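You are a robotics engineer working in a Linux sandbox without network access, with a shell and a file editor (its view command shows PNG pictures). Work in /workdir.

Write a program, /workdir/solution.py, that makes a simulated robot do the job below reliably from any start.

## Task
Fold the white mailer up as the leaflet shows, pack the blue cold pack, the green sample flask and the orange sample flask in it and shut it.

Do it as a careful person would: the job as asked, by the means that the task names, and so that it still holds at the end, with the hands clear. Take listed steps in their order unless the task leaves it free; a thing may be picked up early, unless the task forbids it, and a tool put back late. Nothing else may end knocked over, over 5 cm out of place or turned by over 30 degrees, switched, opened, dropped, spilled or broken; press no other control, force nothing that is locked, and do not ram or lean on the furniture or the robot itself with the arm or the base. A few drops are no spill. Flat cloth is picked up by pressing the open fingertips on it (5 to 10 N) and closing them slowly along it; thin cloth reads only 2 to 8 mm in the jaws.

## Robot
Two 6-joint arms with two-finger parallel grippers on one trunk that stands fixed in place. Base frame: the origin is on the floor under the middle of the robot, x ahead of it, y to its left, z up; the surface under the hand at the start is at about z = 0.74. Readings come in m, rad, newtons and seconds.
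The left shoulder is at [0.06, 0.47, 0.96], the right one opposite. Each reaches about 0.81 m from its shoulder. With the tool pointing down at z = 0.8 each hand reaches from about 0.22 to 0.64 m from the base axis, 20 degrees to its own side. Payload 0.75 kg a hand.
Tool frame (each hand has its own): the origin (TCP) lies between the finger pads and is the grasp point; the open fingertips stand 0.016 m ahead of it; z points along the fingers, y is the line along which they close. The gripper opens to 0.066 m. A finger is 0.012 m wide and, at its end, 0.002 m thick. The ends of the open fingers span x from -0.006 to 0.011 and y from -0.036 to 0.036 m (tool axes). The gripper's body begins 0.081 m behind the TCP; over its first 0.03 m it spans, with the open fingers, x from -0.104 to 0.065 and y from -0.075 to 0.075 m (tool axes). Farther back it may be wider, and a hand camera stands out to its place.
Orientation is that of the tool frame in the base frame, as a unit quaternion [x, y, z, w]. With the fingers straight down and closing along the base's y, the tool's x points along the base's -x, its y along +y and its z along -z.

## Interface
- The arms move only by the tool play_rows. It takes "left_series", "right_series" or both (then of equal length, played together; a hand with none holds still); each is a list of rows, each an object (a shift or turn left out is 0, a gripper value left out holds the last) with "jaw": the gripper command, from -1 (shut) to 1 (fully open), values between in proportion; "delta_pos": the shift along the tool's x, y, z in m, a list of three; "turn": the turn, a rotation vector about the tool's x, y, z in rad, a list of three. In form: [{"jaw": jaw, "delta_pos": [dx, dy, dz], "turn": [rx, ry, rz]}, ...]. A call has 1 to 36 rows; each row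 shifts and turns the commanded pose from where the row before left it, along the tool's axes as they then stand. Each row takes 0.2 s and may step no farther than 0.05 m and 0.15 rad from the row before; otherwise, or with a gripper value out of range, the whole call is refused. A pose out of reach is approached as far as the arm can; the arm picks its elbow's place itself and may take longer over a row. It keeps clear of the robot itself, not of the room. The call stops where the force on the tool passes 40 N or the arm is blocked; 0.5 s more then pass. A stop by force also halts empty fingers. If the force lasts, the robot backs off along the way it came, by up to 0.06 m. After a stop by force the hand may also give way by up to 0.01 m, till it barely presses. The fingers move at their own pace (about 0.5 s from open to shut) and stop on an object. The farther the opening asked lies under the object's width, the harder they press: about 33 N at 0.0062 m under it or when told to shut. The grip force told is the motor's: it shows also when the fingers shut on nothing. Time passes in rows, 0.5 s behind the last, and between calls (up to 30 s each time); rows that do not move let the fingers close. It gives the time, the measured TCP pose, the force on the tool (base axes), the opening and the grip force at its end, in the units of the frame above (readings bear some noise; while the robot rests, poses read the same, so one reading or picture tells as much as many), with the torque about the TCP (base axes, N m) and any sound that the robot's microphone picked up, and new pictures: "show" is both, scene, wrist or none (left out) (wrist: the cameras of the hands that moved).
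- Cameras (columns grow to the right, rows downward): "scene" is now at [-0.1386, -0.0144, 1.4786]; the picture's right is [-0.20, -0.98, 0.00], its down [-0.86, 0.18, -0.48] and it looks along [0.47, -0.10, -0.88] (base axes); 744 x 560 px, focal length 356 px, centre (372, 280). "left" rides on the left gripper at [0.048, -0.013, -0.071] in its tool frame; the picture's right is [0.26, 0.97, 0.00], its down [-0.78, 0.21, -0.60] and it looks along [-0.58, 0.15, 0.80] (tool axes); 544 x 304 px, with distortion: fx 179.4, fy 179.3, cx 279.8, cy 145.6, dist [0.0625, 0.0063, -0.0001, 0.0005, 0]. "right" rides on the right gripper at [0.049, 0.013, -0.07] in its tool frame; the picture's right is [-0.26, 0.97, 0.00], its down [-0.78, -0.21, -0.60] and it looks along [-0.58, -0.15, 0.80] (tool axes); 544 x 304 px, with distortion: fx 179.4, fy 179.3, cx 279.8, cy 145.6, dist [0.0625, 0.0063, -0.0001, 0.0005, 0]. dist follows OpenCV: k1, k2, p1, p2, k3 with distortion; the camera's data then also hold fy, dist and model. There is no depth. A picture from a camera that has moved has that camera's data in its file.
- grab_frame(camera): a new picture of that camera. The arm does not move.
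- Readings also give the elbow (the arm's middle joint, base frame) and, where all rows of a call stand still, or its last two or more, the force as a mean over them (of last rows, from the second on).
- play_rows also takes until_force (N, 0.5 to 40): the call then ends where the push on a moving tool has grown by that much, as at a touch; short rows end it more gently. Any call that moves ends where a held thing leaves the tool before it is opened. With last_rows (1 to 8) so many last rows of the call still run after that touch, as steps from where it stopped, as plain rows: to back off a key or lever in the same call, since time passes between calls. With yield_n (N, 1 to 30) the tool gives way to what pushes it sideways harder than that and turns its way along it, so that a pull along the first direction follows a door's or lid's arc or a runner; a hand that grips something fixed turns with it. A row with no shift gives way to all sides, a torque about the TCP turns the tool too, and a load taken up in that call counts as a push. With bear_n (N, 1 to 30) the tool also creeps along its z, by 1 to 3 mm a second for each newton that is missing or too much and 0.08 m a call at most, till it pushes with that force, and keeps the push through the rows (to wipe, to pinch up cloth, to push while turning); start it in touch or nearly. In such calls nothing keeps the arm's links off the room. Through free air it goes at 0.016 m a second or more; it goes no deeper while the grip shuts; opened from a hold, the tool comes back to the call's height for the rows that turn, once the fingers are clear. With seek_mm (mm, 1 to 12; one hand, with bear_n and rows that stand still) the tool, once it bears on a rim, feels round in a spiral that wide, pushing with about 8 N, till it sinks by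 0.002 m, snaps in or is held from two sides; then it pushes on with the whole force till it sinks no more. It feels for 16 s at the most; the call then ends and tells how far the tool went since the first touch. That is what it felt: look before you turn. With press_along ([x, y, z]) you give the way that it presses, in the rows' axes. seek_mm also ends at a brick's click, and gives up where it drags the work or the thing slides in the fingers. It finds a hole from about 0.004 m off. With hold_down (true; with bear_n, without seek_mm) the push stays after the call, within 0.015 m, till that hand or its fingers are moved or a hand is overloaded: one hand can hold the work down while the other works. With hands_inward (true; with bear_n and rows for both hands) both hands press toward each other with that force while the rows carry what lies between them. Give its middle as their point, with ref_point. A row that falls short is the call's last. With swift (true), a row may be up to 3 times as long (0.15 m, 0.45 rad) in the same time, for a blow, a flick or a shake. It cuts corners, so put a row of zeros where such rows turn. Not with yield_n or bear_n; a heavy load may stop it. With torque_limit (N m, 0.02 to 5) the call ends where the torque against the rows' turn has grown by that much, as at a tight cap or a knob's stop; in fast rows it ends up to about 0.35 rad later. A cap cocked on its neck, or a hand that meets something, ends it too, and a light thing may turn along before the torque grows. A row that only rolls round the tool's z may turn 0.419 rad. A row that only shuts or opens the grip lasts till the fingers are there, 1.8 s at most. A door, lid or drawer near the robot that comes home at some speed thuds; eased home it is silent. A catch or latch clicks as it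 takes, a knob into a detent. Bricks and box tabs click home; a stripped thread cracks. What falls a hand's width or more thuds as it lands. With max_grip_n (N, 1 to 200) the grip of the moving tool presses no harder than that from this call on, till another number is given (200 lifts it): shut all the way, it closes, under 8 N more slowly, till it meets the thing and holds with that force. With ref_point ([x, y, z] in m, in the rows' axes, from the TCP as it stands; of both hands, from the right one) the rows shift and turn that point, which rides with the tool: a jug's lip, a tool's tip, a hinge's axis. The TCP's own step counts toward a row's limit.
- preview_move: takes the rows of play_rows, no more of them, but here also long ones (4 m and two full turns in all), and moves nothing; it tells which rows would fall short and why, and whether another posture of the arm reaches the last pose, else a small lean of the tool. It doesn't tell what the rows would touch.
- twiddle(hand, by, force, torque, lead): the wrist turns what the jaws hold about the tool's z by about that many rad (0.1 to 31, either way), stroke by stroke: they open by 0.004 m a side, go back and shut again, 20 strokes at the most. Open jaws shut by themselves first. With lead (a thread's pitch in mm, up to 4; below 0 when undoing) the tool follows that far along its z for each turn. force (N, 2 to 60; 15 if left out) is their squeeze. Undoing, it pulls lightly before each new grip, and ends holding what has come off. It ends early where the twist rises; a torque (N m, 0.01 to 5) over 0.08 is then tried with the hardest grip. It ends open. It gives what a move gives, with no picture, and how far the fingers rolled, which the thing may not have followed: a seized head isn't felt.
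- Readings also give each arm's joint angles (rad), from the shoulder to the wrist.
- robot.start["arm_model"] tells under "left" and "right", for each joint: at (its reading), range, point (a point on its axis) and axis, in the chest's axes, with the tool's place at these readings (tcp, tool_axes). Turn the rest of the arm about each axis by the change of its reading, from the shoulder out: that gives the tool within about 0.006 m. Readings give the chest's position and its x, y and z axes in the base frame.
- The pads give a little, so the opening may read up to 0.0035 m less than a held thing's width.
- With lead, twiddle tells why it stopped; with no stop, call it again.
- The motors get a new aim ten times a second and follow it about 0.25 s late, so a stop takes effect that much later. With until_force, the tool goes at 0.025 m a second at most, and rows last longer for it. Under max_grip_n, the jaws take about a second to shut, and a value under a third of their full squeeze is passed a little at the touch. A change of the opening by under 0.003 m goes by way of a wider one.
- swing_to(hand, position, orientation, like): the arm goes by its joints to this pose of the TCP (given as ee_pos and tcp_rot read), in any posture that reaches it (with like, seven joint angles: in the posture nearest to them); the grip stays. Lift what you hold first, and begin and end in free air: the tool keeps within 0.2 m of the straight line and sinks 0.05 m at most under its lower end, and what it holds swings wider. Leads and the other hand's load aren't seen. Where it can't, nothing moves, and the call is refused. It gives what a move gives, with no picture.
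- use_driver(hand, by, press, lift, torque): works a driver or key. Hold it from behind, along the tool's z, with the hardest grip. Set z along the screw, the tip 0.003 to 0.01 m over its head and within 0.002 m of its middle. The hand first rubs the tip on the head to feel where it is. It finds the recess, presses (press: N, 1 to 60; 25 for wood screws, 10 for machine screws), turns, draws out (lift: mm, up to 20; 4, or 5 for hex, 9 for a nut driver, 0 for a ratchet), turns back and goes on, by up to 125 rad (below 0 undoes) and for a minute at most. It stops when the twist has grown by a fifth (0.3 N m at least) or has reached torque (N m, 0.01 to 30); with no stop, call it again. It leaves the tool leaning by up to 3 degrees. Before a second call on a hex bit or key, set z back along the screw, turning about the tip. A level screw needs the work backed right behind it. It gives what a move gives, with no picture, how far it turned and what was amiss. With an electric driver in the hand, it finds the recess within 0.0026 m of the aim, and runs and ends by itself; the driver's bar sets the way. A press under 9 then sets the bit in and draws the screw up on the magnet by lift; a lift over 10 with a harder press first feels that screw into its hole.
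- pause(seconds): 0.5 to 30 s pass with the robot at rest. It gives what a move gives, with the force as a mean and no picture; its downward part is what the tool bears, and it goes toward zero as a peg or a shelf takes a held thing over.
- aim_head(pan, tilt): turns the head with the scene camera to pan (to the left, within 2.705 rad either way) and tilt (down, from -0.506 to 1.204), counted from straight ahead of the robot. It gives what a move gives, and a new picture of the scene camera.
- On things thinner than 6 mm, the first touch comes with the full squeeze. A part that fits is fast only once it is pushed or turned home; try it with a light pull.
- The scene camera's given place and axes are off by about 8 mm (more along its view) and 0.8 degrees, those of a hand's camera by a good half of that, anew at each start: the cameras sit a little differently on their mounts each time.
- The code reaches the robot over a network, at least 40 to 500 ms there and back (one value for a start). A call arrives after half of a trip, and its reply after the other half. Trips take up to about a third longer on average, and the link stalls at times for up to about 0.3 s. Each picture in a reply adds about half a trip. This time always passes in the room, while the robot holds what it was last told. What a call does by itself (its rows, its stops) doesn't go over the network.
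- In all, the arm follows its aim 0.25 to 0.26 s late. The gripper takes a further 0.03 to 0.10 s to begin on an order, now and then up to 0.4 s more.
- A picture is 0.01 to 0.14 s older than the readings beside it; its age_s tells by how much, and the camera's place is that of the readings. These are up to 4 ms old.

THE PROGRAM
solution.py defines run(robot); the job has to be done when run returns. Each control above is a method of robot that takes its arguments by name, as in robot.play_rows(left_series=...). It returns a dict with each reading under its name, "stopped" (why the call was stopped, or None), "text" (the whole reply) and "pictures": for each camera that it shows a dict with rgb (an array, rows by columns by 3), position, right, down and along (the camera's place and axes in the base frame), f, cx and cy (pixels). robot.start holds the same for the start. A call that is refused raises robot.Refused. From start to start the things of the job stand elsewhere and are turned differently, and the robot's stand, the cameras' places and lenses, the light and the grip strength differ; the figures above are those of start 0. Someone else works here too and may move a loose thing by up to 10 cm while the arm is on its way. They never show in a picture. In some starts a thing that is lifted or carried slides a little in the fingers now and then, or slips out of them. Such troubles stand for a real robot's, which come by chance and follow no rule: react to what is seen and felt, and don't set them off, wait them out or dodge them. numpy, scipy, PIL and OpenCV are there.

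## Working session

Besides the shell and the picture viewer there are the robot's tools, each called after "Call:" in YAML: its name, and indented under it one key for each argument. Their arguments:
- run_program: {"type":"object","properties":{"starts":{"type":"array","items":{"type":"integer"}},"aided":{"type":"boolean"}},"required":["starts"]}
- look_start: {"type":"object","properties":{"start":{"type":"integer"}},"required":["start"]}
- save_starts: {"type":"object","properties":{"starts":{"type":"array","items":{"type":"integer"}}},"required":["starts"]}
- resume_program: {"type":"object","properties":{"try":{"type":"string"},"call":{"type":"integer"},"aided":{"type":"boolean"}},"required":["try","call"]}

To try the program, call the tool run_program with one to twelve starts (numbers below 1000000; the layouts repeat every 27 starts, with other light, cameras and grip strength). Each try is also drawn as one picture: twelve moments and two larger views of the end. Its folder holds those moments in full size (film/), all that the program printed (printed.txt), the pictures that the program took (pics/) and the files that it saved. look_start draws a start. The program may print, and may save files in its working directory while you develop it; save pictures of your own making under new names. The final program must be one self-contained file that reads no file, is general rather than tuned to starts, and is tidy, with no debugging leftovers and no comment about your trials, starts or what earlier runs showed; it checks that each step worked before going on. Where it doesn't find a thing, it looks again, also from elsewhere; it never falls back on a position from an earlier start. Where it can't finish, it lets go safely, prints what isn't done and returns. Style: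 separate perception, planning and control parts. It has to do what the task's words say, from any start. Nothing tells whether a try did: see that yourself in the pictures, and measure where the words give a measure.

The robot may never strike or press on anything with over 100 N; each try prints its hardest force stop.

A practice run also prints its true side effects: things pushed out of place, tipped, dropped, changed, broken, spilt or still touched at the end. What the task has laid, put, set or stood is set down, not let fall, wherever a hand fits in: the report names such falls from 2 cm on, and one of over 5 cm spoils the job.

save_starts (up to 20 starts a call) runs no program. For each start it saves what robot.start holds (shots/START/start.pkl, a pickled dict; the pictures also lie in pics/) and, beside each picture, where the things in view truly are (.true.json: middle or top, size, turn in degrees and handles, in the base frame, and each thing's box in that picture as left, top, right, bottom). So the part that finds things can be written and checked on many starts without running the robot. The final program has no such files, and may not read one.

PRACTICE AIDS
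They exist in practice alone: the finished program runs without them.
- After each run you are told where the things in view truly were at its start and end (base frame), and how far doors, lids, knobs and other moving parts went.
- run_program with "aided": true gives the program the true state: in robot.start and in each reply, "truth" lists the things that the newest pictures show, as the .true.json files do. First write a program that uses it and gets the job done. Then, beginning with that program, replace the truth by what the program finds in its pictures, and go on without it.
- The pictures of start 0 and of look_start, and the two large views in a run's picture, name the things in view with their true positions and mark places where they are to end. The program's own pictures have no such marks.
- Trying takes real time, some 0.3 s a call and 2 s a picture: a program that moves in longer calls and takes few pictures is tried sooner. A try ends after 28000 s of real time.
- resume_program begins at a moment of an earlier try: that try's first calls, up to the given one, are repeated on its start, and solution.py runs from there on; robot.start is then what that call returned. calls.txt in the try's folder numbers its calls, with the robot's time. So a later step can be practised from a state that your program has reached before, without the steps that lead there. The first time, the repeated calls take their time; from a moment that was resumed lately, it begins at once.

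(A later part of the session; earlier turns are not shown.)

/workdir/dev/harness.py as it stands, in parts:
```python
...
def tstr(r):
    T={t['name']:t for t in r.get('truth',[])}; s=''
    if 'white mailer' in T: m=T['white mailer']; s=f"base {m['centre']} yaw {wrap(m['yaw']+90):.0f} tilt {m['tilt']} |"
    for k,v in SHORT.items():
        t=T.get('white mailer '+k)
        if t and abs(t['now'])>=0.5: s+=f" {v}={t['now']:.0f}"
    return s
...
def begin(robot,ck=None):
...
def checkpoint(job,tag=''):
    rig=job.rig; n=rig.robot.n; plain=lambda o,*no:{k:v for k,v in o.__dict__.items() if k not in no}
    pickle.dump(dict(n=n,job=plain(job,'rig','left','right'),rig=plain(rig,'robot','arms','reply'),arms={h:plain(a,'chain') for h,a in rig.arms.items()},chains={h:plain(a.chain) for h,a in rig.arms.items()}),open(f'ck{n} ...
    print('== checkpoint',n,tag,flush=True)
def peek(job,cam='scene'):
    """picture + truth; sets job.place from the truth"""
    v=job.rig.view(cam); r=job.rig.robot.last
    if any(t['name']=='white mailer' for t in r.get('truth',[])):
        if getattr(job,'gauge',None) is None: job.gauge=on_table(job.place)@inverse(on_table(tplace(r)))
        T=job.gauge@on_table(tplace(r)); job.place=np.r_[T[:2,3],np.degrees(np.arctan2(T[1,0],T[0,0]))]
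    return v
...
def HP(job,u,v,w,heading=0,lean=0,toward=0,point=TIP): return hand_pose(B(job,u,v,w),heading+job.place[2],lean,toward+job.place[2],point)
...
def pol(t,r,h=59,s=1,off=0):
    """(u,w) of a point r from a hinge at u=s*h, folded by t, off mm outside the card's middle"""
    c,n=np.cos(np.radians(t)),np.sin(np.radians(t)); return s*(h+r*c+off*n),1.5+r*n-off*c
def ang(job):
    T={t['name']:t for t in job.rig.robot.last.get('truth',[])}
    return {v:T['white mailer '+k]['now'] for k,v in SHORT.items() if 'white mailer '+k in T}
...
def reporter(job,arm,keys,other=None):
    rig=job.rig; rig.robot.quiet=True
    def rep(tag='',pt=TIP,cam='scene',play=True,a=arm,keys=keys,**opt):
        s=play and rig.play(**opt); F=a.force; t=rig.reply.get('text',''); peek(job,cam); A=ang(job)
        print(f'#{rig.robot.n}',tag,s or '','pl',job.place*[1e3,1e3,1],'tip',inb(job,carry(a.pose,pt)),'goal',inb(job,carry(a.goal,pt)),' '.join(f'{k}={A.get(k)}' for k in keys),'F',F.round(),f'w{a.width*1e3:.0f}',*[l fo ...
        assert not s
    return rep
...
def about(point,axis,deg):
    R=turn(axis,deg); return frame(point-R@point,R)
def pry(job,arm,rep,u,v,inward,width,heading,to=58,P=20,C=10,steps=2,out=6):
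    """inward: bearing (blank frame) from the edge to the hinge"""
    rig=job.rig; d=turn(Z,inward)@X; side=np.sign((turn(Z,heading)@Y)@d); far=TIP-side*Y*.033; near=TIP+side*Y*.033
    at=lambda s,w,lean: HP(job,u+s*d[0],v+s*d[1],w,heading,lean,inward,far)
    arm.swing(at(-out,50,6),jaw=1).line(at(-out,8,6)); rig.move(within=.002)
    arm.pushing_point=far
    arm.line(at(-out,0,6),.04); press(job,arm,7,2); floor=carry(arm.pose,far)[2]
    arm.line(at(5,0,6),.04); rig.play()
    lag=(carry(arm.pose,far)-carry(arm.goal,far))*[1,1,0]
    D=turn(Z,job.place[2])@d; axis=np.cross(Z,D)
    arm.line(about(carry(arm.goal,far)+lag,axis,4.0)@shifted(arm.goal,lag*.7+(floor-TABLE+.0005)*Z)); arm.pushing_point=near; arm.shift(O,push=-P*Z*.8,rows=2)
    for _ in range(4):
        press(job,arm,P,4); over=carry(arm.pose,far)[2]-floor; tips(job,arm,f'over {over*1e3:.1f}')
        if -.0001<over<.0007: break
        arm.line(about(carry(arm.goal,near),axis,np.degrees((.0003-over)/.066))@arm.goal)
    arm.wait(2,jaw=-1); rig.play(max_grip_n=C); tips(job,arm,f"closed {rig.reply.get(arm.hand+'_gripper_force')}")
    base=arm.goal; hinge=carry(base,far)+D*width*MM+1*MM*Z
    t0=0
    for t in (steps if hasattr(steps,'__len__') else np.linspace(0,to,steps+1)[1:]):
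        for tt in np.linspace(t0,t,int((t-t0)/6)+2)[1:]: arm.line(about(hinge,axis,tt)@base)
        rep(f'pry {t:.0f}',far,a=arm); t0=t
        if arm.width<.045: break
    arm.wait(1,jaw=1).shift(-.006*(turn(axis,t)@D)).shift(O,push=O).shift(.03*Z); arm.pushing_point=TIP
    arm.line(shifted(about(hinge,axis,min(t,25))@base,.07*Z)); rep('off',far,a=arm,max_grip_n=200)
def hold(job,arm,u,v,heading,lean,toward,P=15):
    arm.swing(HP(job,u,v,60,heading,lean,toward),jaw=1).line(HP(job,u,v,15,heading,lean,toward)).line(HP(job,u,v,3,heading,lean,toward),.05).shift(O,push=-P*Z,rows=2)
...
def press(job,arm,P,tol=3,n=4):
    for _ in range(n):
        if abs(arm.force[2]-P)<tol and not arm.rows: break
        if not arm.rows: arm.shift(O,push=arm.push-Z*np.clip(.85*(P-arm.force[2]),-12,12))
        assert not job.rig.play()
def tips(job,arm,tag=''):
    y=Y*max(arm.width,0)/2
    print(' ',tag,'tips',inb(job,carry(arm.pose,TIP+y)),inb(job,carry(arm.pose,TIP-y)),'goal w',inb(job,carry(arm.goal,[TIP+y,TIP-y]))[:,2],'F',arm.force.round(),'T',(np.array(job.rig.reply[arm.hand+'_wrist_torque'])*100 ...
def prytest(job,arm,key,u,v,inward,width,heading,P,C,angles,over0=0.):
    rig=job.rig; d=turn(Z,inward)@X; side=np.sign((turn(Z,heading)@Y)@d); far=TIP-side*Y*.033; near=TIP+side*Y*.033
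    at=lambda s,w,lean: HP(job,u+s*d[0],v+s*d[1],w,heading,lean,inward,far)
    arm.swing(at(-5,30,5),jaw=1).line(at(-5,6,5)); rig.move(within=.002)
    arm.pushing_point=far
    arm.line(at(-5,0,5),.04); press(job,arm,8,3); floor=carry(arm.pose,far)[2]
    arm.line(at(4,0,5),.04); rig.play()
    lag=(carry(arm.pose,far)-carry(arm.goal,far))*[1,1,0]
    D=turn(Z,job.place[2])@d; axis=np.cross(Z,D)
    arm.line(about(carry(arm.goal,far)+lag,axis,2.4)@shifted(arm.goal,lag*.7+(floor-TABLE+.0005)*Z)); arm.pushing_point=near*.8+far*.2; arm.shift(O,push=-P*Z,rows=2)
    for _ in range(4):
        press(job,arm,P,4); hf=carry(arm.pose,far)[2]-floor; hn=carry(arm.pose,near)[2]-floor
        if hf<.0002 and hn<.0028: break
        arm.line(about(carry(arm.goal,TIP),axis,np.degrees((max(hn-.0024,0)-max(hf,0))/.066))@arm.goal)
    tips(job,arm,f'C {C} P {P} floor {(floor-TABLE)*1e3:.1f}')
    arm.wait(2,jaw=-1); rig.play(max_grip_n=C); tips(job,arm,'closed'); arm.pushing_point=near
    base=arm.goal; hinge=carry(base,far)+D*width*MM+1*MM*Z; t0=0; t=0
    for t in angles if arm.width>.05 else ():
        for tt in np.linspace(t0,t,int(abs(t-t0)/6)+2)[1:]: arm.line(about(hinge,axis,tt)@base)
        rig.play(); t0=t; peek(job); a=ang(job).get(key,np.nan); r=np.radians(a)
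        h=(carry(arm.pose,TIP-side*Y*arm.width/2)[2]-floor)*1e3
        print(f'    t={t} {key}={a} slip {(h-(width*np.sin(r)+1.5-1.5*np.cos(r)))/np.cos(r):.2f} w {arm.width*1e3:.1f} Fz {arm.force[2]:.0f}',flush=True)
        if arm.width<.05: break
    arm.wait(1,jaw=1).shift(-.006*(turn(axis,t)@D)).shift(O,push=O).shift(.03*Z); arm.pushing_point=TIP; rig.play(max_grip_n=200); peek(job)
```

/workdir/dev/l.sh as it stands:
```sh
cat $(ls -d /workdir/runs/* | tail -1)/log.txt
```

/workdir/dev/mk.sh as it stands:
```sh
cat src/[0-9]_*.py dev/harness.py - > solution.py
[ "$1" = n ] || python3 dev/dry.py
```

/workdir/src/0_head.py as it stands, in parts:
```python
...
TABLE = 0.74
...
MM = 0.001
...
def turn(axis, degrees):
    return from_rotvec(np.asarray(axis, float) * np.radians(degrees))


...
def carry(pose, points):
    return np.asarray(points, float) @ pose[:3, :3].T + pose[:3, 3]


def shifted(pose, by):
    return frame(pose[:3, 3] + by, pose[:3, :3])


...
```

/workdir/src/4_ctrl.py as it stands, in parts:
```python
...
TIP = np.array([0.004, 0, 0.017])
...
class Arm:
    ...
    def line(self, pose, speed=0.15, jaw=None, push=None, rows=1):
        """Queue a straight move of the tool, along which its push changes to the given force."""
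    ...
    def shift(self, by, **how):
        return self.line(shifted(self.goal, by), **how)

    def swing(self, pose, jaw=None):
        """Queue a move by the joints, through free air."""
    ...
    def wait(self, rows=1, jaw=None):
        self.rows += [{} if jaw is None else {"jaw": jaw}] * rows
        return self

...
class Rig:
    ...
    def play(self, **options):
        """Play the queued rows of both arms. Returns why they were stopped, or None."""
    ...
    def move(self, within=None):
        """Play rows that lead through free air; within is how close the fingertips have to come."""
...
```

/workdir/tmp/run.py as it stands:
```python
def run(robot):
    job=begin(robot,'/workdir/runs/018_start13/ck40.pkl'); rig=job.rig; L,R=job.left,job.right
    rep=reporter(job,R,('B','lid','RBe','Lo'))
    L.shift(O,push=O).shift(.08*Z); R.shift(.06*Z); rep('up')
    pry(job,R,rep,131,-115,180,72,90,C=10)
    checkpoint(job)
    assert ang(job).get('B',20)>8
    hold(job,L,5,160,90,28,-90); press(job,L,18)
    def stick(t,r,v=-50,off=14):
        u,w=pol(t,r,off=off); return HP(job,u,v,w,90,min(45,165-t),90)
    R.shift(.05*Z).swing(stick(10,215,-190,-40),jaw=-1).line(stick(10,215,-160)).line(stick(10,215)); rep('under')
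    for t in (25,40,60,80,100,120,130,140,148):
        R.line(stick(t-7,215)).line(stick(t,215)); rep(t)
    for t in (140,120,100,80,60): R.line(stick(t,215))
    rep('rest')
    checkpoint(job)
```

```bash
cd /workdir; sh dev/l.sh
```

```text
#42 up  pl [ 260.3 -237.2   -5.7] tip [326.   30.6  59.3] goal [328.   30.6  66. ] B=-0.0 lid=0.0 flap=0.0 Li=0.0 Lt=0.5 F [ 1. -1. -6.] w0
  C 4 P 14 floor -0.3 tips [250.8  -1.9   2.1] [316.4  -1.8  -0.3] goal w [3.2 0.2] F [ 7.  2. 14.] T [ 6. 65. -2.] push [  0.   0. -18.] w65.6
  closed tips [250.7  -2.    2.2] [315.8  -1.7  -0.3] goal w [3.2 0.2] F [-1. -0. 14.] T [  9.  34. -10.] push [  0.   0. -18.] w65.1
    t=4 flap=0.1 slip 3.65 w 61.2 Fz 16
    t=8 flap=0.1 slip 6.02 w 43.4 Fz 14
  C 6 P 16 floor -0.1 tips [249.9  -1.8   2.1] [315.8  -1.8   0. ] goal w [3.4 0.4] F [ 5.  3. 14.] T [ 2. 73. -5.] push [  0.   0. -20.] w66.0
  closed tips [250.   -1.7   2.1] [315.3  -1.7   0. ] goal w [3.3 0.4] F [-4. -2. 15.] T [ 6. 17. -3.] push [  0.   0. -20.] w65.3
    t=4 flap=3.7 slip -0.02 w 65.3 Fz 15
    t=8 flap=7.6 slip 0.12 w 65.3 Fz 14
    t=8 flap=7.7 slip 0.26 w 65.3 Fz 15
    t=13 flap=0.1 slip 10.81 w 49.9 Fz 13
  C 8 P 18 floor -0.2 tips [248.7  -0.8   2. ] [314.3  -0.3  -0.1] goal w [3.3 0.3] F [ 6.  3. 16.] T [ -2.  77. -10.] push [  0.   0. -26.] w65.7
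  closed tips [248.7  -0.8   2. ] [314.   -0.1   0.1] goal w [3.2 0.3] F [ 3.  2. 16.] T [  2.  83. -14.] push [  0.   0. -26.] w65.3
    t=4 flap=4.0 slip -0.27 w 65.3 Fz 14
    t=8 flap=7.8 slip -0.01 w 65.5 Fz 14
    t=8 flap=7.8 slip 0.20 w 65.5 Fz 13
    t=13 flap=12.1 slip 0.26 w 65.5 Fz 12
    t=17 flap=15.5 slip 0.29 w 65.4 Fz 12
  C 11 P 20 floor -0.4 tips [250.7  -3.    1.8] [316.3  -2.6  -0.4] goal w [ 3.2 -0. ] F [-9. -3. 22.] T [ 16.  56. -18.] push [  0.   0. -25.] w65.6
  closed tips [250.5  -2.9   1.8] [316.2  -2.5  -0.6] goal w [ 3.2 -0. ] F [ 0.  1. 22.] T [ -6.  95. -18.] push [  0.   0. -25.] w65.7
    t=4 flap=4.1 slip -0.37 w 65.7 Fz 18
    t=8 flap=7.9 slip -0.05 w 65.6 Fz 17
    t=8 flap=8.0 slip -0.06 w 65.6 Fz 18
    t=13 flap=12.3 slip 0.25 w 65.6 Fz 15
    t=17 flap=15.9 slip 0.39 w 65.3 Fz 17
```

```bash
cd /workdir; python3 - <<'E'
s=open('dev/harness.py').read()
a=s.index('def pry('); b=s.index('def hold(')
s=s[:a]+s[b:]
s=s[:s.index('def prytest')]+'''def pry(job,arm,key,u,v,inward,width,heading,P,C,angles,look=True):
    rig=job.rig; d=turn(Z,inward)@X; side=np.sign((turn(Z,heading)@Y)@d); far=TIP-side*Y*.033; near=TIP+side*Y*.033
    at=lambda s,w,lean: HP(job,u+s*d[0],v+s*d[1],w,heading,lean,inward,far)
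    arm.swing(at(-5,40,5),jaw=1).line(at(-5,6,5)); rig.move(within=.002)
    arm.pushing_point=far
    arm.line(at(-5,0,5),.04); press(job,arm,8,3); floor=carry(arm.pose,far)[2]
    arm.line(at(4,0,5),.04); rig.play()
    lag=(carry(arm.pose,far)-carry(arm.goal,far))*[1,1,0]
    D=turn(Z,job.place[2])@d; axis=np.cross(Z,D)
    arm.line(about(carry(arm.goal,far)+lag,axis,2.4)@shifted(arm.goal,lag*.7+(floor-TABLE+.0005)*Z)); arm.pushing_point=near*.8+far*.2; arm.shift(O,push=-P*Z*.8,rows=2)
    for _ in range(4):
        press(job,arm,P,4); hf=carry(arm.pose,far)[2]-floor; hn=carry(arm.pose,near)[2]-floor
        if hf<.0002 and hn<.0028: break
        arm.line(about(carry(arm.goal,TIP),axis,np.degrees((max(hn-.0024,0)-max(hf,0))/.066))@arm.goal)
    arm.wait(2,jaw=-1); rig.play(max_grip_n=C); tips(job,arm,f'closed, floor {(floor-TABLE)*1e3:.1f}'); arm.pushing_point=near
    base=arm.goal; hinge=carry(base,far)+D*width*MM+1*MM*Z; t0=0; t=0
    for t in angles if arm.width>.05 else ():
        more=arm.push-Z*np.clip(.8*(P-arm.force[2]),-10,10)
        for tt in np.linspace(t0,t,int(abs(t-t0)/6)+2)[1:]: arm.line(about(hinge,axis,tt)@base,push=more)
        s=rig.play(); t0=t; look and peek(job); a=ang(job).get(key,np.nan); r=np.radians(a)
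        h=(carry(arm.pose,TIP-side*Y*arm.width/2)[2]-floor)*1e3
        print(f'    t={t} {key}={a} slip {(h-(width*np.sin(r)+1.5-1.5*np.cos(r)))/np.cos(r):.2f} w {arm.width*1e3:.1f} F {arm.force.round()}',s or '',flush=True)
        if arm.width<.05 or s: break
    ok=arm.width>.05
    arm.wait(1,jaw=1).shift(-.006*(turn(axis,t)@D)).shift(O,push=O).shift(.03*Z); arm.pushing_point=TIP
    arm.line(shifted(about(hinge,axis,min(t,20))@base,.08*Z)); rig.play(max_grip_n=200); peek(job); print(f'#{rig.robot.n} pried',job.place*[1e3,1e3,1],tstr(rig.robot.last),flush=True)
    return ok
'''
open('dev/harness.py','w').write(s)
E
sh dev/mk.sh <<'E'
def run(robot):
    job=begin(robot,'/workdir/runs/018_start13/ck40.pkl'); rig=job.rig; L,R=job.left,job.right
    rep=reporter(job,R,('B','lid','RBe','Lo'))
    L.shift(O,push=O).shift(.08*Z); R.shift(.06*Z); rep('up')
    for _ in range(2):
        if pry(job,R,'B',131,-115,180,72,90,27,15,(3,7,12,20,32,46)): break
    else: return
    checkpoint(job)
    hold(job,L,5,160,90,28,-90); press(job,L,18)
    def stick(t,r,v=-55,off=14):
        u,w=pol(t,r,off=off); return HP(job,u,v,w,90,min(45,165-t),90)
    R.shift(.05*Z).swing(stick(8,215,-170,-40),jaw=-1).line(stick(8,215,-130)).line(stick(8,215)); rep('under')
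    for t in (25,40,60,80,100,120,130,140,148):
        R.line(stick(t-7,215)).line(stick(t,215)); rep(t)
    for t in (140,120,100,80,60): R.line(stick(t,215))
    rep('rest')
    checkpoint(job)
E
```

```text
dry ok, sim s 48
```

Call:
resume_program:
  try: "018_start13"
  call: 40
  aided: true

```text
start 13: the program ran to its end; ended at 124 s after 39 calls; force stops 0; side effects: none; picture: runs/041_start13/film.png
truly, at the start (base frame, m): white mailer middle [0.295, -0.243, 0.741], turned -92.0 degrees; blue cold pack middle [0.355, 0.093, 0.748], turned 11.0 degrees; white mailer inside top [0.299, -0.243, 0.743], turned -92.0 degrees; green sample flask middle [0.508, -0.024, 0.749], turned -65.0 degrees; orange sample flask middle [0.545, -0.453, 0.749], turned -124.0 degrees; white mailer right back ear middle [0.386, -0.362, 0.741], turned to 0.0 degrees (shut 90.0, open 0.0); white mailer right lid wing middle [0.482, -0.359, 0.741], turned to 0.0 degrees (shut 90.0, open 0.0); white mailer left inner wall middle [0.303, -0.031, 0.741], turned to 0.0 degrees (shut 90.0, open 0.0); white mailer left wall top middle [0.301, -0.071, 0.741], turned to 0.0 degrees (shut 90.0, open 0.0); white mailer left outer wall middle [0.3, -0.112, 0.741], turned to -0.0 degrees (shut 90.0, open 0.0); white mailer right wall top middle [0.289, -0.414, 0.741], turned to 0.0 degrees (shut 90.0, open 0.0); white mailer right outer wall middle [0.291, -0.374, 0.741], turned to -0.0 degrees (shut 90.0, open 0.0); white mailer right inner wall middle [0.288, -0.455, 0.741], turned to 0.0 degrees (shut 90.0, open 0.0); white mailer back wall middle [0.392, -0.246, 0.741], turned to -0.0 degrees (shut 90.0, open 0.0); white mailer lid middle [0.487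, -0.249, 0.741], turned to -0.0 degrees (shut 90.0, open 0.0); white mailer left front ear middle [0.204, -0.123, 0.741], turned to -0.0 degrees (shut 90.0, open 0.0)
truly, at the end (base frame, m): white mailer middle [0.248, -0.235, 0.741], turned -98.0 degrees; blue cold pack middle [0.355, 0.093, 0.748], turned 11.0 degrees; white mailer inside top [0.252, -0.235, 0.743], turned -98.0 degrees; green sample flask middle [0.508, -0.024, 0.749], turned -65.0 degrees; orange sample flask middle [0.545, -0.453, 0.749], turned -124.0 degrees; white mailer left wall top middle [0.27, -0.064, 0.742], turned to 0.4 degrees (shut 90.0, open 0.0); white mailer left outer wall middle [0.265, -0.105, 0.741], turned to -0.0 degrees (shut 90.0, open 0.0); white mailer right back ear middle [0.327, -0.362, 0.742], turned to 0.0 degrees (shut 90.0, open 0.0); white mailer left inner wall middle [0.275, -0.024, 0.742], turned to 0.0 degrees (shut 90.0, open 0.0); white mailer left back ear middle [0.357, -0.132, 0.742], turned to 0.0 degrees (shut 90.0, open 0.0); white mailer right lid wing middle [0.423, -0.369, 0.742], turned to 0.9 degrees (shut 90.0, open 0.0); white mailer right outer wall middle [0.23, -0.364, 0.742], turned to 0.1 degrees (shut 90.0, open 0.0); white mailer left front ear middle [0.169, -0.107, 0.742], turned to 0.0 degrees (shut 90.0, open 0.0); white mailer right wall top middle [0.225, -0.405, 0.742], turned to 0.0 degrees (shut 90.0, open 0.0); white mailer back wall middle [0.343, -0.247, 0.742], turned to 0.0 degrees (shut 90.0, open 0.0); white mailer right inner wall middle [0.22, -0.445, 0.742], turned to 0.0 degrees (shut 90.0, open 0.0)
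truly, parts that move: white mailer right back ear turns from 90 (shut) to 0 (open) degrees: 0 at the start, -0.7 to 0 on the way, 0 at the end; white mailer right lid wing turns from 90 (shut) to 0 (open) degrees: 0 at the start, 0 to 0.9 on the way, 0.9 at the end; white mailer left inner wall turns from 90 (shut) to 0 (open) degrees: 0 at the start, 0 to 0 on the way, 0 at the end; white mailer left wall top turns from 90 (shut) to 0 (open) degrees: 0 at the start, 0 to 0.5 on the way, 0.4 at the end; white mailer left outer wall turns from 90 (shut) to 0 (open) degrees: -0 at the start, -0.1 to -0 on the way, -0 at the end; white mailer right wall top turns from 90 (shut) to 0 (open) degrees: 0 at the start, 0 to 0 on the way, 0 at the end; white mailer right outer wall turns from 90 (shut) to 0 (open) degrees: -0 at the start, -0 to 0.1 on the way, 0.1 at the end; white mailer right inner wall turns from 90 (shut) to 0 (open) degrees: 0 at the start, 0 to 0 on the way, 0 at the end
```

```bash
cd /workdir; sh dev/l.sh
```

```text
#42 up  pl [ 260.3 -237.2   -5.7] tip [326.   30.6  59.3] goal [328.   30.6  66. ] B=-0.0 lid=0.0 RBe=None Lo=-0.0 F [ 1. -1. -6.] w0
  closed, floor -0.6 tips [  67.2 -114.6    1.5] [ 129.5 -113.9   -1. ] goal w [ 3.2 -0.3] F [-6. -1. 30.] T [-14.  14.  -6.] push [  0.   0. -32.] w62.4
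    t=3 B=3.0 slip -0.66 w 62.3 F [ 3.  0. 18.] 
    t=7 B=6.7 slip -0.41 w 62.2 F [ 4. -1. 20.] 
    t=12 B=0.1 slip 8.69 w 42.6 F [ 1.  0. 20.] 
#59 pried [ 256.7 -235.4   -6.7] base [0.251, -0.237, 0.742] yaw -7 tilt 0 | Rw=0
  closed, floor -0.6 tips [  63.5 -115.9    1.8] [ 127.6 -115.6   -0.7] goal w [ 3.1 -0.4] F [-6.  0. 30.] T [-8. 66. -8.] push [  0.   0. -33.] w64.1
    t=3 B=3.1 slip -0.94 w 64.0 F [ 3. -0. 18.] 
    t=7 B=6.8 slip -0.93 w 63.9 F [ 5. -2. 21.] 
    t=12 B=0.1 slip 7.10 w 35.5 F [-2.  2. 23.] 
#79 pried [ 253.2 -232.9   -7.5] base [0.248, -0.235, 0.741] yaw -8 tilt 0 | Rw=1
```

```bash
cd /workdir; ls; ls src dev; wc -l src/* dev/*; ls runs | tail -5
```

```text
dev
pics
runs
shots
solution.py
src
start0
tmp
dev:
dry.py
exp_lib.py
fingfit.py
flatfit.py
harness.py
kin.py
l.sh
lib0.py
mk.sh
mont.py

src:
0_head.py
1_model.py
2_percept.py
3_kin.py
4_ctrl.py
5_plan.py
6_job.py
   80 src/0_head.py
   37 src/1_model.py
  205 src/2_percept.py
   76 src/3_kin.py
  174 src/4_ctrl.py
   16 src/5_plan.py
   36 src/6_job.py
   27 dev/dry.py
   55 dev/exp_lib.py
   52 dev/fingfit.py
   47 dev/flatfit.py
  143 dev/harness.py
   23 dev/kin.py
    1 dev/l.sh
   17 dev/lib0.py
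    2 dev/mk.sh
   19 dev/mont.py
 1010 total
037_start13
038_start13
039_start13
040_start13
041_start13
```

```bash
cd /workdir; cat src/0_head.py src/1_model.py src/4_ctrl.py src/5_plan.py src/6_job.py
```

```text
"""Fold the white mailer, pack the cold pack and both flasks into it, and shut it.

Parts: geometry, the mailer's model, perception, kinematics, control, planning, and the job.
Lengths are metres and angles of creases and turns are degrees. Poses are 4 x 4 matrices.
The mailer's own frame lies on the table under the middle of its floor: u points to the
lid, v to the left and w up.
"""
import cv2
import numpy as np
from scipy import ndimage, optimize
from scipy.spatial.transform import Rotation

TABLE = 0.74
HANDS = ("left", "right")
MM = 0.001


class Trouble(Exception):
    """A step of the job that could not be done."""


# ----------------------------------------------------------------------------------------
# Geometry
# ----------------------------------------------------------------------------------------

X, Y, Z = np.eye(3)


def unit(v):
    v = np.asarray(v, float)
    return v / np.linalg.norm(v, axis=-1, keepdims=True)


def from_rotvec(v):
    return cv2.Rodrigues(np.asarray(v, float))[0]


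def to_rotvec(matrix):
    return Rotation.from_matrix(matrix).as_rotvec()


def turn(axis, degrees):
    return from_rotvec(np.asarray(axis, float) * np.radians(degrees))


def frame(position=(0, 0, 0), rotation=np.eye(3)):
    pose = np.eye(4)
    pose[:3, :3], pose[:3, 3] = rotation, position
    return pose


def inverse(pose):
    return frame(-pose[:3, :3].T @ pose[:3, 3], pose[:3, :3].T)


def carry(pose, points):
    return np.asarray(points, float) @ pose[:3, :3].T + pose[:3, 3]


def shifted(pose, by):
    return frame(pose[:3, 3] + by, pose[:3, :3])


def nudged(pose, step):
    """The pose shifted by step[:3] and turned about its own origin by step[3:]."""
    return frame(pose[:3, 3] + step[:3], from_rotvec(step[3:]) @ pose[:3, :3])


def gap(start, end):
    """The step that nudges start to end."""
    return np.r_[end[:3, 3] - start[:3, 3], to_rotvec(end[:3, :3] @ start[:3, :3].T)]


def on_table(place):
    """The pose of a place (x, y, yaw) on the table."""
    return frame([place[0], place[1], TABLE], turn(Z, place[2]))


def wrap(degrees, period=360):
    return (degrees + period / 2) % period - period / 2


# ----------------------------------------------------------------------------------------
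# The mailer's model
# ----------------------------------------------------------------------------------------

CARD = 3 * MM

# The left half of the flat blank's outline as (u, v) in mm; None marks a slit between panels.
HALF_OUTLINE = [
    (316.5, 0), (316.5, 58), (314, 68), (308, 74), (299, 76.5), (249, 77.5), (249, 82), (241, 82),
    (220, 146.5), (185, 146.5), (172, 141), (160, 132), (150, 121), (143, 110), (138, 97), (136, 82), None,
    (131, 90), (131, 121), (117, 144.5), (66, 144.5), None,
    (60, 150), (60, 168), (56.5, 170), (56, 175), (53, 248.5),
    (-53, 248.5), (-56, 175), (-56.5, 170), (-60, 168), (-60, 150), None,
    (-66, 144.5), (-117, 144.5), (-131, 121), (-131, 90), (-134, 90), (-134, 15)]


def flat_polygon():
    half = np.array([corner for corner in HALF_OUTLINE if corner]) * MM
    return np.vstack([half, half[::-1] * [1, -1]])


def flat_edges(spacing=4):
    """Points along the flat blank's upper rim, with the rim's outward normals."""
    points, normals = [], []
    for start, end in zip(HALF_OUTLINE, HALF_OUTLINE[1:]):
        if start is None or end is None or np.hypot(*np.subtract(end, start)) < 6:
            continue
        along = np.subtract(end, start)
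        count = int(max(1, np.hypot(*along) // spacing))
        for share in (np.arange(count) + 0.5) / count:
            u, v = start + share * along
            for side in (1, -1):
                points.append([u * MM, side * v * MM, CARD - 0.2 * MM])
                normals.append(unit([along[1], -side * along[0], 0]))
    return np.array(points), np.array(normals)


# ----------------------------------------------------------------------------------------
# Control
# ----------------------------------------------------------------------------------------

ROW_TIME = 0.2
ROW_SHIFT, ROW_TURN, ROWS_PER_CALL = 0.042, 0.135, 36
DOWN = np.diag([-1.0, 1.0, -1.0])
TIP = np.array([0.004, 0, 0.017])


def hand_pose(position, heading=0, lean=0, toward=0, point=TIP):
    """The tool's pose with its point at a position.

    The hand's camera looks along the bearing heading and the jaws close across it; the
    fingers lean from straight down toward the bearing toward.
    """
    rotation = turn(turn(Z, toward) @ -Y, lean) @ turn(Z, heading) @ DOWN
    return frame(position - rotation @ point, rotation)


def jaw_for(width):
    return float(np.clip(2 * width / OPENING - 1, -1, 1))


class Arm:
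    """One arm: where it is, where it is meant to go, and the rows queued for it.

    The joints are soft and have friction. So the motors are aimed ahead of the goal: by the
    friction's dead band in the direction of travel, and by the give that yields a wanted push.
    """

    STIFFNESS = np.array([43, 265, 227, 10.4, 37, 10.4])
    DEAD_BAND = np.array([5, 10, 6, 2, 2, 4]) * 1e-3

    def __init__(self, hand, start):
        self.hand, self.chain = hand, Chain(start, hand)
        self.take(start)
        self.rows, self.pushing_point = [], TIP
        self.resync()

    def take(self, reply):
        rotation = Rotation.from_quat(reply[self.hand + "_tcp_rot"]).as_matrix()
        self.read = frame(reply[self.hand + "_ee_pos"], rotation)
        self.q = self.chain.read_joints(self.read, np.array(reply[self.hand + "_joint angles"])[Chain.JOINTS])
        self.force = np.array(reply[self.hand + "_ft_force"])
        self.width = reply[self.hand + "_grip_width"]

    def resync(self):
        """Take the place where the arm has got to as its goal and as the motors' aim."""
        self.aim_q = self.goal_q = self.q
        self.lead, self.push = np.zeros(6), np.zeros(3)

    @property
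    def pose(self):
        return self.chain.true_pose(self.q)

    @property
    def tip(self):
        return carry(self.pose, TIP)

    @property
    def goal(self):
        return self.chain.true_pose(self.goal_q)

    def _step(self, q, jaw=None):
        """Queue one step of the goal; it takes more than one row only where one is too short."""
        self.lead = np.clip(self.lead + 3 * (q - self.goal_q), -self.DEAD_BAND, self.DEAD_BAND)
        self.goal_q = q
        pose, jacobian, _ = self.chain.links(q)
        wrench = np.r_[self.push, np.cross(pose[:3, :3] @ self.pushing_point, self.push)]
        start, end = self.aim_q, q + self.lead + jacobian.T @ wrench / self.STIFFNESS
        step = gap(self.chain.read_pose(start), self.chain.read_pose(end))
        count = int(max(np.linalg.norm(step[:3]) / 0.048, np.linalg.norm(step[3:]) / 0.146)) + 1
        for share in np.arange(1, count + 1) / count:
            before, self.aim_q = self.aim_q, start + share * (end - start)
            step = inverse(self.chain.read_pose(before)) @ self.chain.read_pose(self.aim_q)
            row = {"delta_pos": step[:3, 3].tolist(), "turn": to_rotvec(step[:3, :3]).tolist()}
            self.rows.append(row if jaw is None else {**row, "jaw": jaw})

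    def line(self, pose, speed=0.15, jaw=None, push=None, rows=1):
        """Queue a straight move of the tool, along which its push changes to the given force."""
        start, first_push = self.goal, self.push
        step = gap(start, pose)
        count = int(np.ceil(max(np.linalg.norm(step[:3]) / (speed * ROW_TIME), np.linalg.norm(step[3:]) / ROW_TURN, rows)))
        for share in np.arange(1, count + 1) / count:
            q, miss = self.chain.joints(nudged(start, share * step), self.goal_q)
            if miss > 0.003:
                raise Trouble(f"the {self.hand} hand cannot reach {pose[:3, 3].round(3)}")
            if push is not None:
                self.push = first_push + share * (push - first_push)
            self._step(q, jaw)
        return self

    def shift(self, by, **how):
        return self.line(shifted(self.goal, by), **how)

    def swing(self, pose, jaw=None):
        """Queue a move by the joints, through free air."""
        end = self.chain.posture(pose)
        if end is None:
            raise Trouble(f"the {self.hand} hand cannot reach {pose[:3, 3].round(3)}")
        path = np.linspace(self.goal_q, end, 25)
        poses = [self.chain.read_pose(q) for q in path]
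        steps = np.array([gap(a, b) for a, b in zip(poses, poses[1:])])
        rows = np.maximum(np.linalg.norm(steps[:, :3], axis=1) / ROW_SHIFT, np.linalg.norm(steps[:, 3:], axis=1) / ROW_TURN)
        rows = np.r_[0, np.cumsum(rows + 1e-6)]
        for at in np.linspace(0, rows[-1], int(rows[-1]) + 2)[1:]:
            self._step(np.array([np.interp(at, rows, joint) for joint in path.T]), jaw)
        return self

    def wait(self, rows=1, jaw=None):
        self.rows += [{} if jaw is None else {"jaw": jaw}] * rows
        return self

    def learn(self, share):
        """Put a share of what the last free move fell short by down to the motors' aim."""
        self.aim_q = self.aim_q - share * (self.goal_q - self.q)
        self.lead = np.clip(self.lead + 3 * (self.goal_q - self.q), -self.DEAD_BAND, self.DEAD_BAND)

    def miss(self):
        return np.linalg.norm(self.tip - carry(self.goal, TIP))


class Rig:
    """Both arms and the cameras."""

    def __init__(self, robot):
        self.robot, self.reply = robot, robot.start
        self.arms = {hand: Arm(hand, robot.start) for hand in HANDS}
        pictures = robot.start["pictures"]
        self.mounts = {hand: find_mount(pictures[hand], inverse(arm.read) @ told_pose(pictures[hand]))
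                       for hand, arm in self.arms.items()}
        self.scene_pose = told_pose(pictures["scene"])

    def take(self, reply):
        self.reply = reply
        for arm in self.arms.values():
            arm.take(reply)

    def play(self, **options):
        """Play the queued rows of both arms. Returns why they were stopped, or None."""
        moving = [arm for arm in self.arms.values() if arm.rows]
        count = max(len(arm.rows) for arm in moving)
        series = {arm.hand + "_series": arm.rows + [{}] * (count - len(arm.rows)) for arm in moving}
        for arm in moving:
            arm.rows = []
        for first in range(0, count, ROWS_PER_CALL):
            part = {name: rows[first:first + ROWS_PER_CALL] for name, rows in series.items()}
            self.take(self.robot.play_rows(**part, **options))
            if self.reply["stopped"]:
                for arm in moving:
                    arm.resync()
                break
        return self.reply["stopped"]

    def move(self, within=None):
        """Play rows that lead through free air; within is how close the fingertips have to come."""
        moving = [arm for arm in self.arms.values() if arm.rows]
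        for _ in range(4):
            if self.play():
                raise Trouble(f"a hand was stopped on its way: {self.reply['stopped']}")
            off = [arm for arm in moving if within and arm.miss() > within]
            for arm in moving:
                arm.learn(0.9 if arm in off else 0.3)
            if not off:
                return
            moving = [arm.shift(np.zeros(3)) for arm in off]
        self.play()

    def view(self, camera):
        pose = self.scene_pose if camera == "scene" else self.arms[camera].pose @ self.mounts[camera]
        return View(self.robot.grab_frame(camera=camera)["pictures"][camera], pose)


# ----------------------------------------------------------------------------------------
# Planning
# ----------------------------------------------------------------------------------------

REST = {"left": hand_pose([0.32, 0.20, 0.96], -30), "right": hand_pose([0.36, -0.45, 0.95], 10)}

# Poses from which the hands' cameras see the flat blank in widely different postures.
SURVEY_POSES = {
    "left": [hand_pose([0.33, -0.13, 0.86], 0, 40, -30), hand_pose([0.33, -0.02, 0.84], -20, 30, -100),
             hand_pose([0.38, 0.00, 0.87], -90), hand_pose([0.41, 0.03, 0.87], 180, 35, -20),
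             hand_pose([0.50, -0.04, 0.85], 180, 30, -80)],
    "right": [hand_pose([0.42, -0.28, 0.85], -130, 35, 60), hand_pose([0.41, -0.38, 0.86], 20, 20, 80),
              hand_pose([0.32, -0.12, 0.86], 50, 10, -100), hand_pose([0.40, -0.36, 0.84], 110, 15, -60),
              hand_pose([0.50, -0.20, 0.86], 170, 5, 30)]}


# ----------------------------------------------------------------------------------------
# The job
# ----------------------------------------------------------------------------------------

class Job:
    def __init__(self, robot):
        self.rig = Rig(robot)
        self.left, self.right = (self.rig.arms[hand] for hand in HANDS)
        self.place = None

    def rest(self, *arms):
        for arm in arms:
            arm.swing(REST[arm.hand])
        self.rig.move()

    def survey(self):
        """Find the flat blank, and true up the arms and the scene camera against it."""
        rig = self.rig
        self.rest(self.left, self.right)
        view = rig.view("scene")
        place, match = spot_blank(view)
        survey = Survey({hand: arm.chain for hand, arm in rig.arms.items()}, rig.mounts, view.pose, place)
        survey.add("scene", None, *sight_on_blank(view, place, (6, 4, 3, 2, 2))[:2])
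        for arm in (self.left, self.right):
            for pose in SURVEY_POSES[arm.hand]:
                arm.swing(pose).wait()
                rig.move()
                pose, knowledge, count = sight_on_blank(rig.view(arm.hand), survey.place, (25, 25, 16, 16, 10, 6, 4, 3, 3))
                print(arm.hand, count, gap(arm.pose @ rig.mounts[arm.hand], pose) * [1e3, 1e3, 1e3, 57, 57, 57])
                if count > 70:
                    survey.add(arm.hand, arm.q, pose, knowledge)
            self.rest(arm)
        self.place, rig.scene_pose = survey.place, survey.scene_pose
        print(survey.place*[1e3,1e3,1], survey.misses(survey.state)[39:].reshape(-1,6), [a.chain.error*1e3 for a in rig.arms.values()])
```

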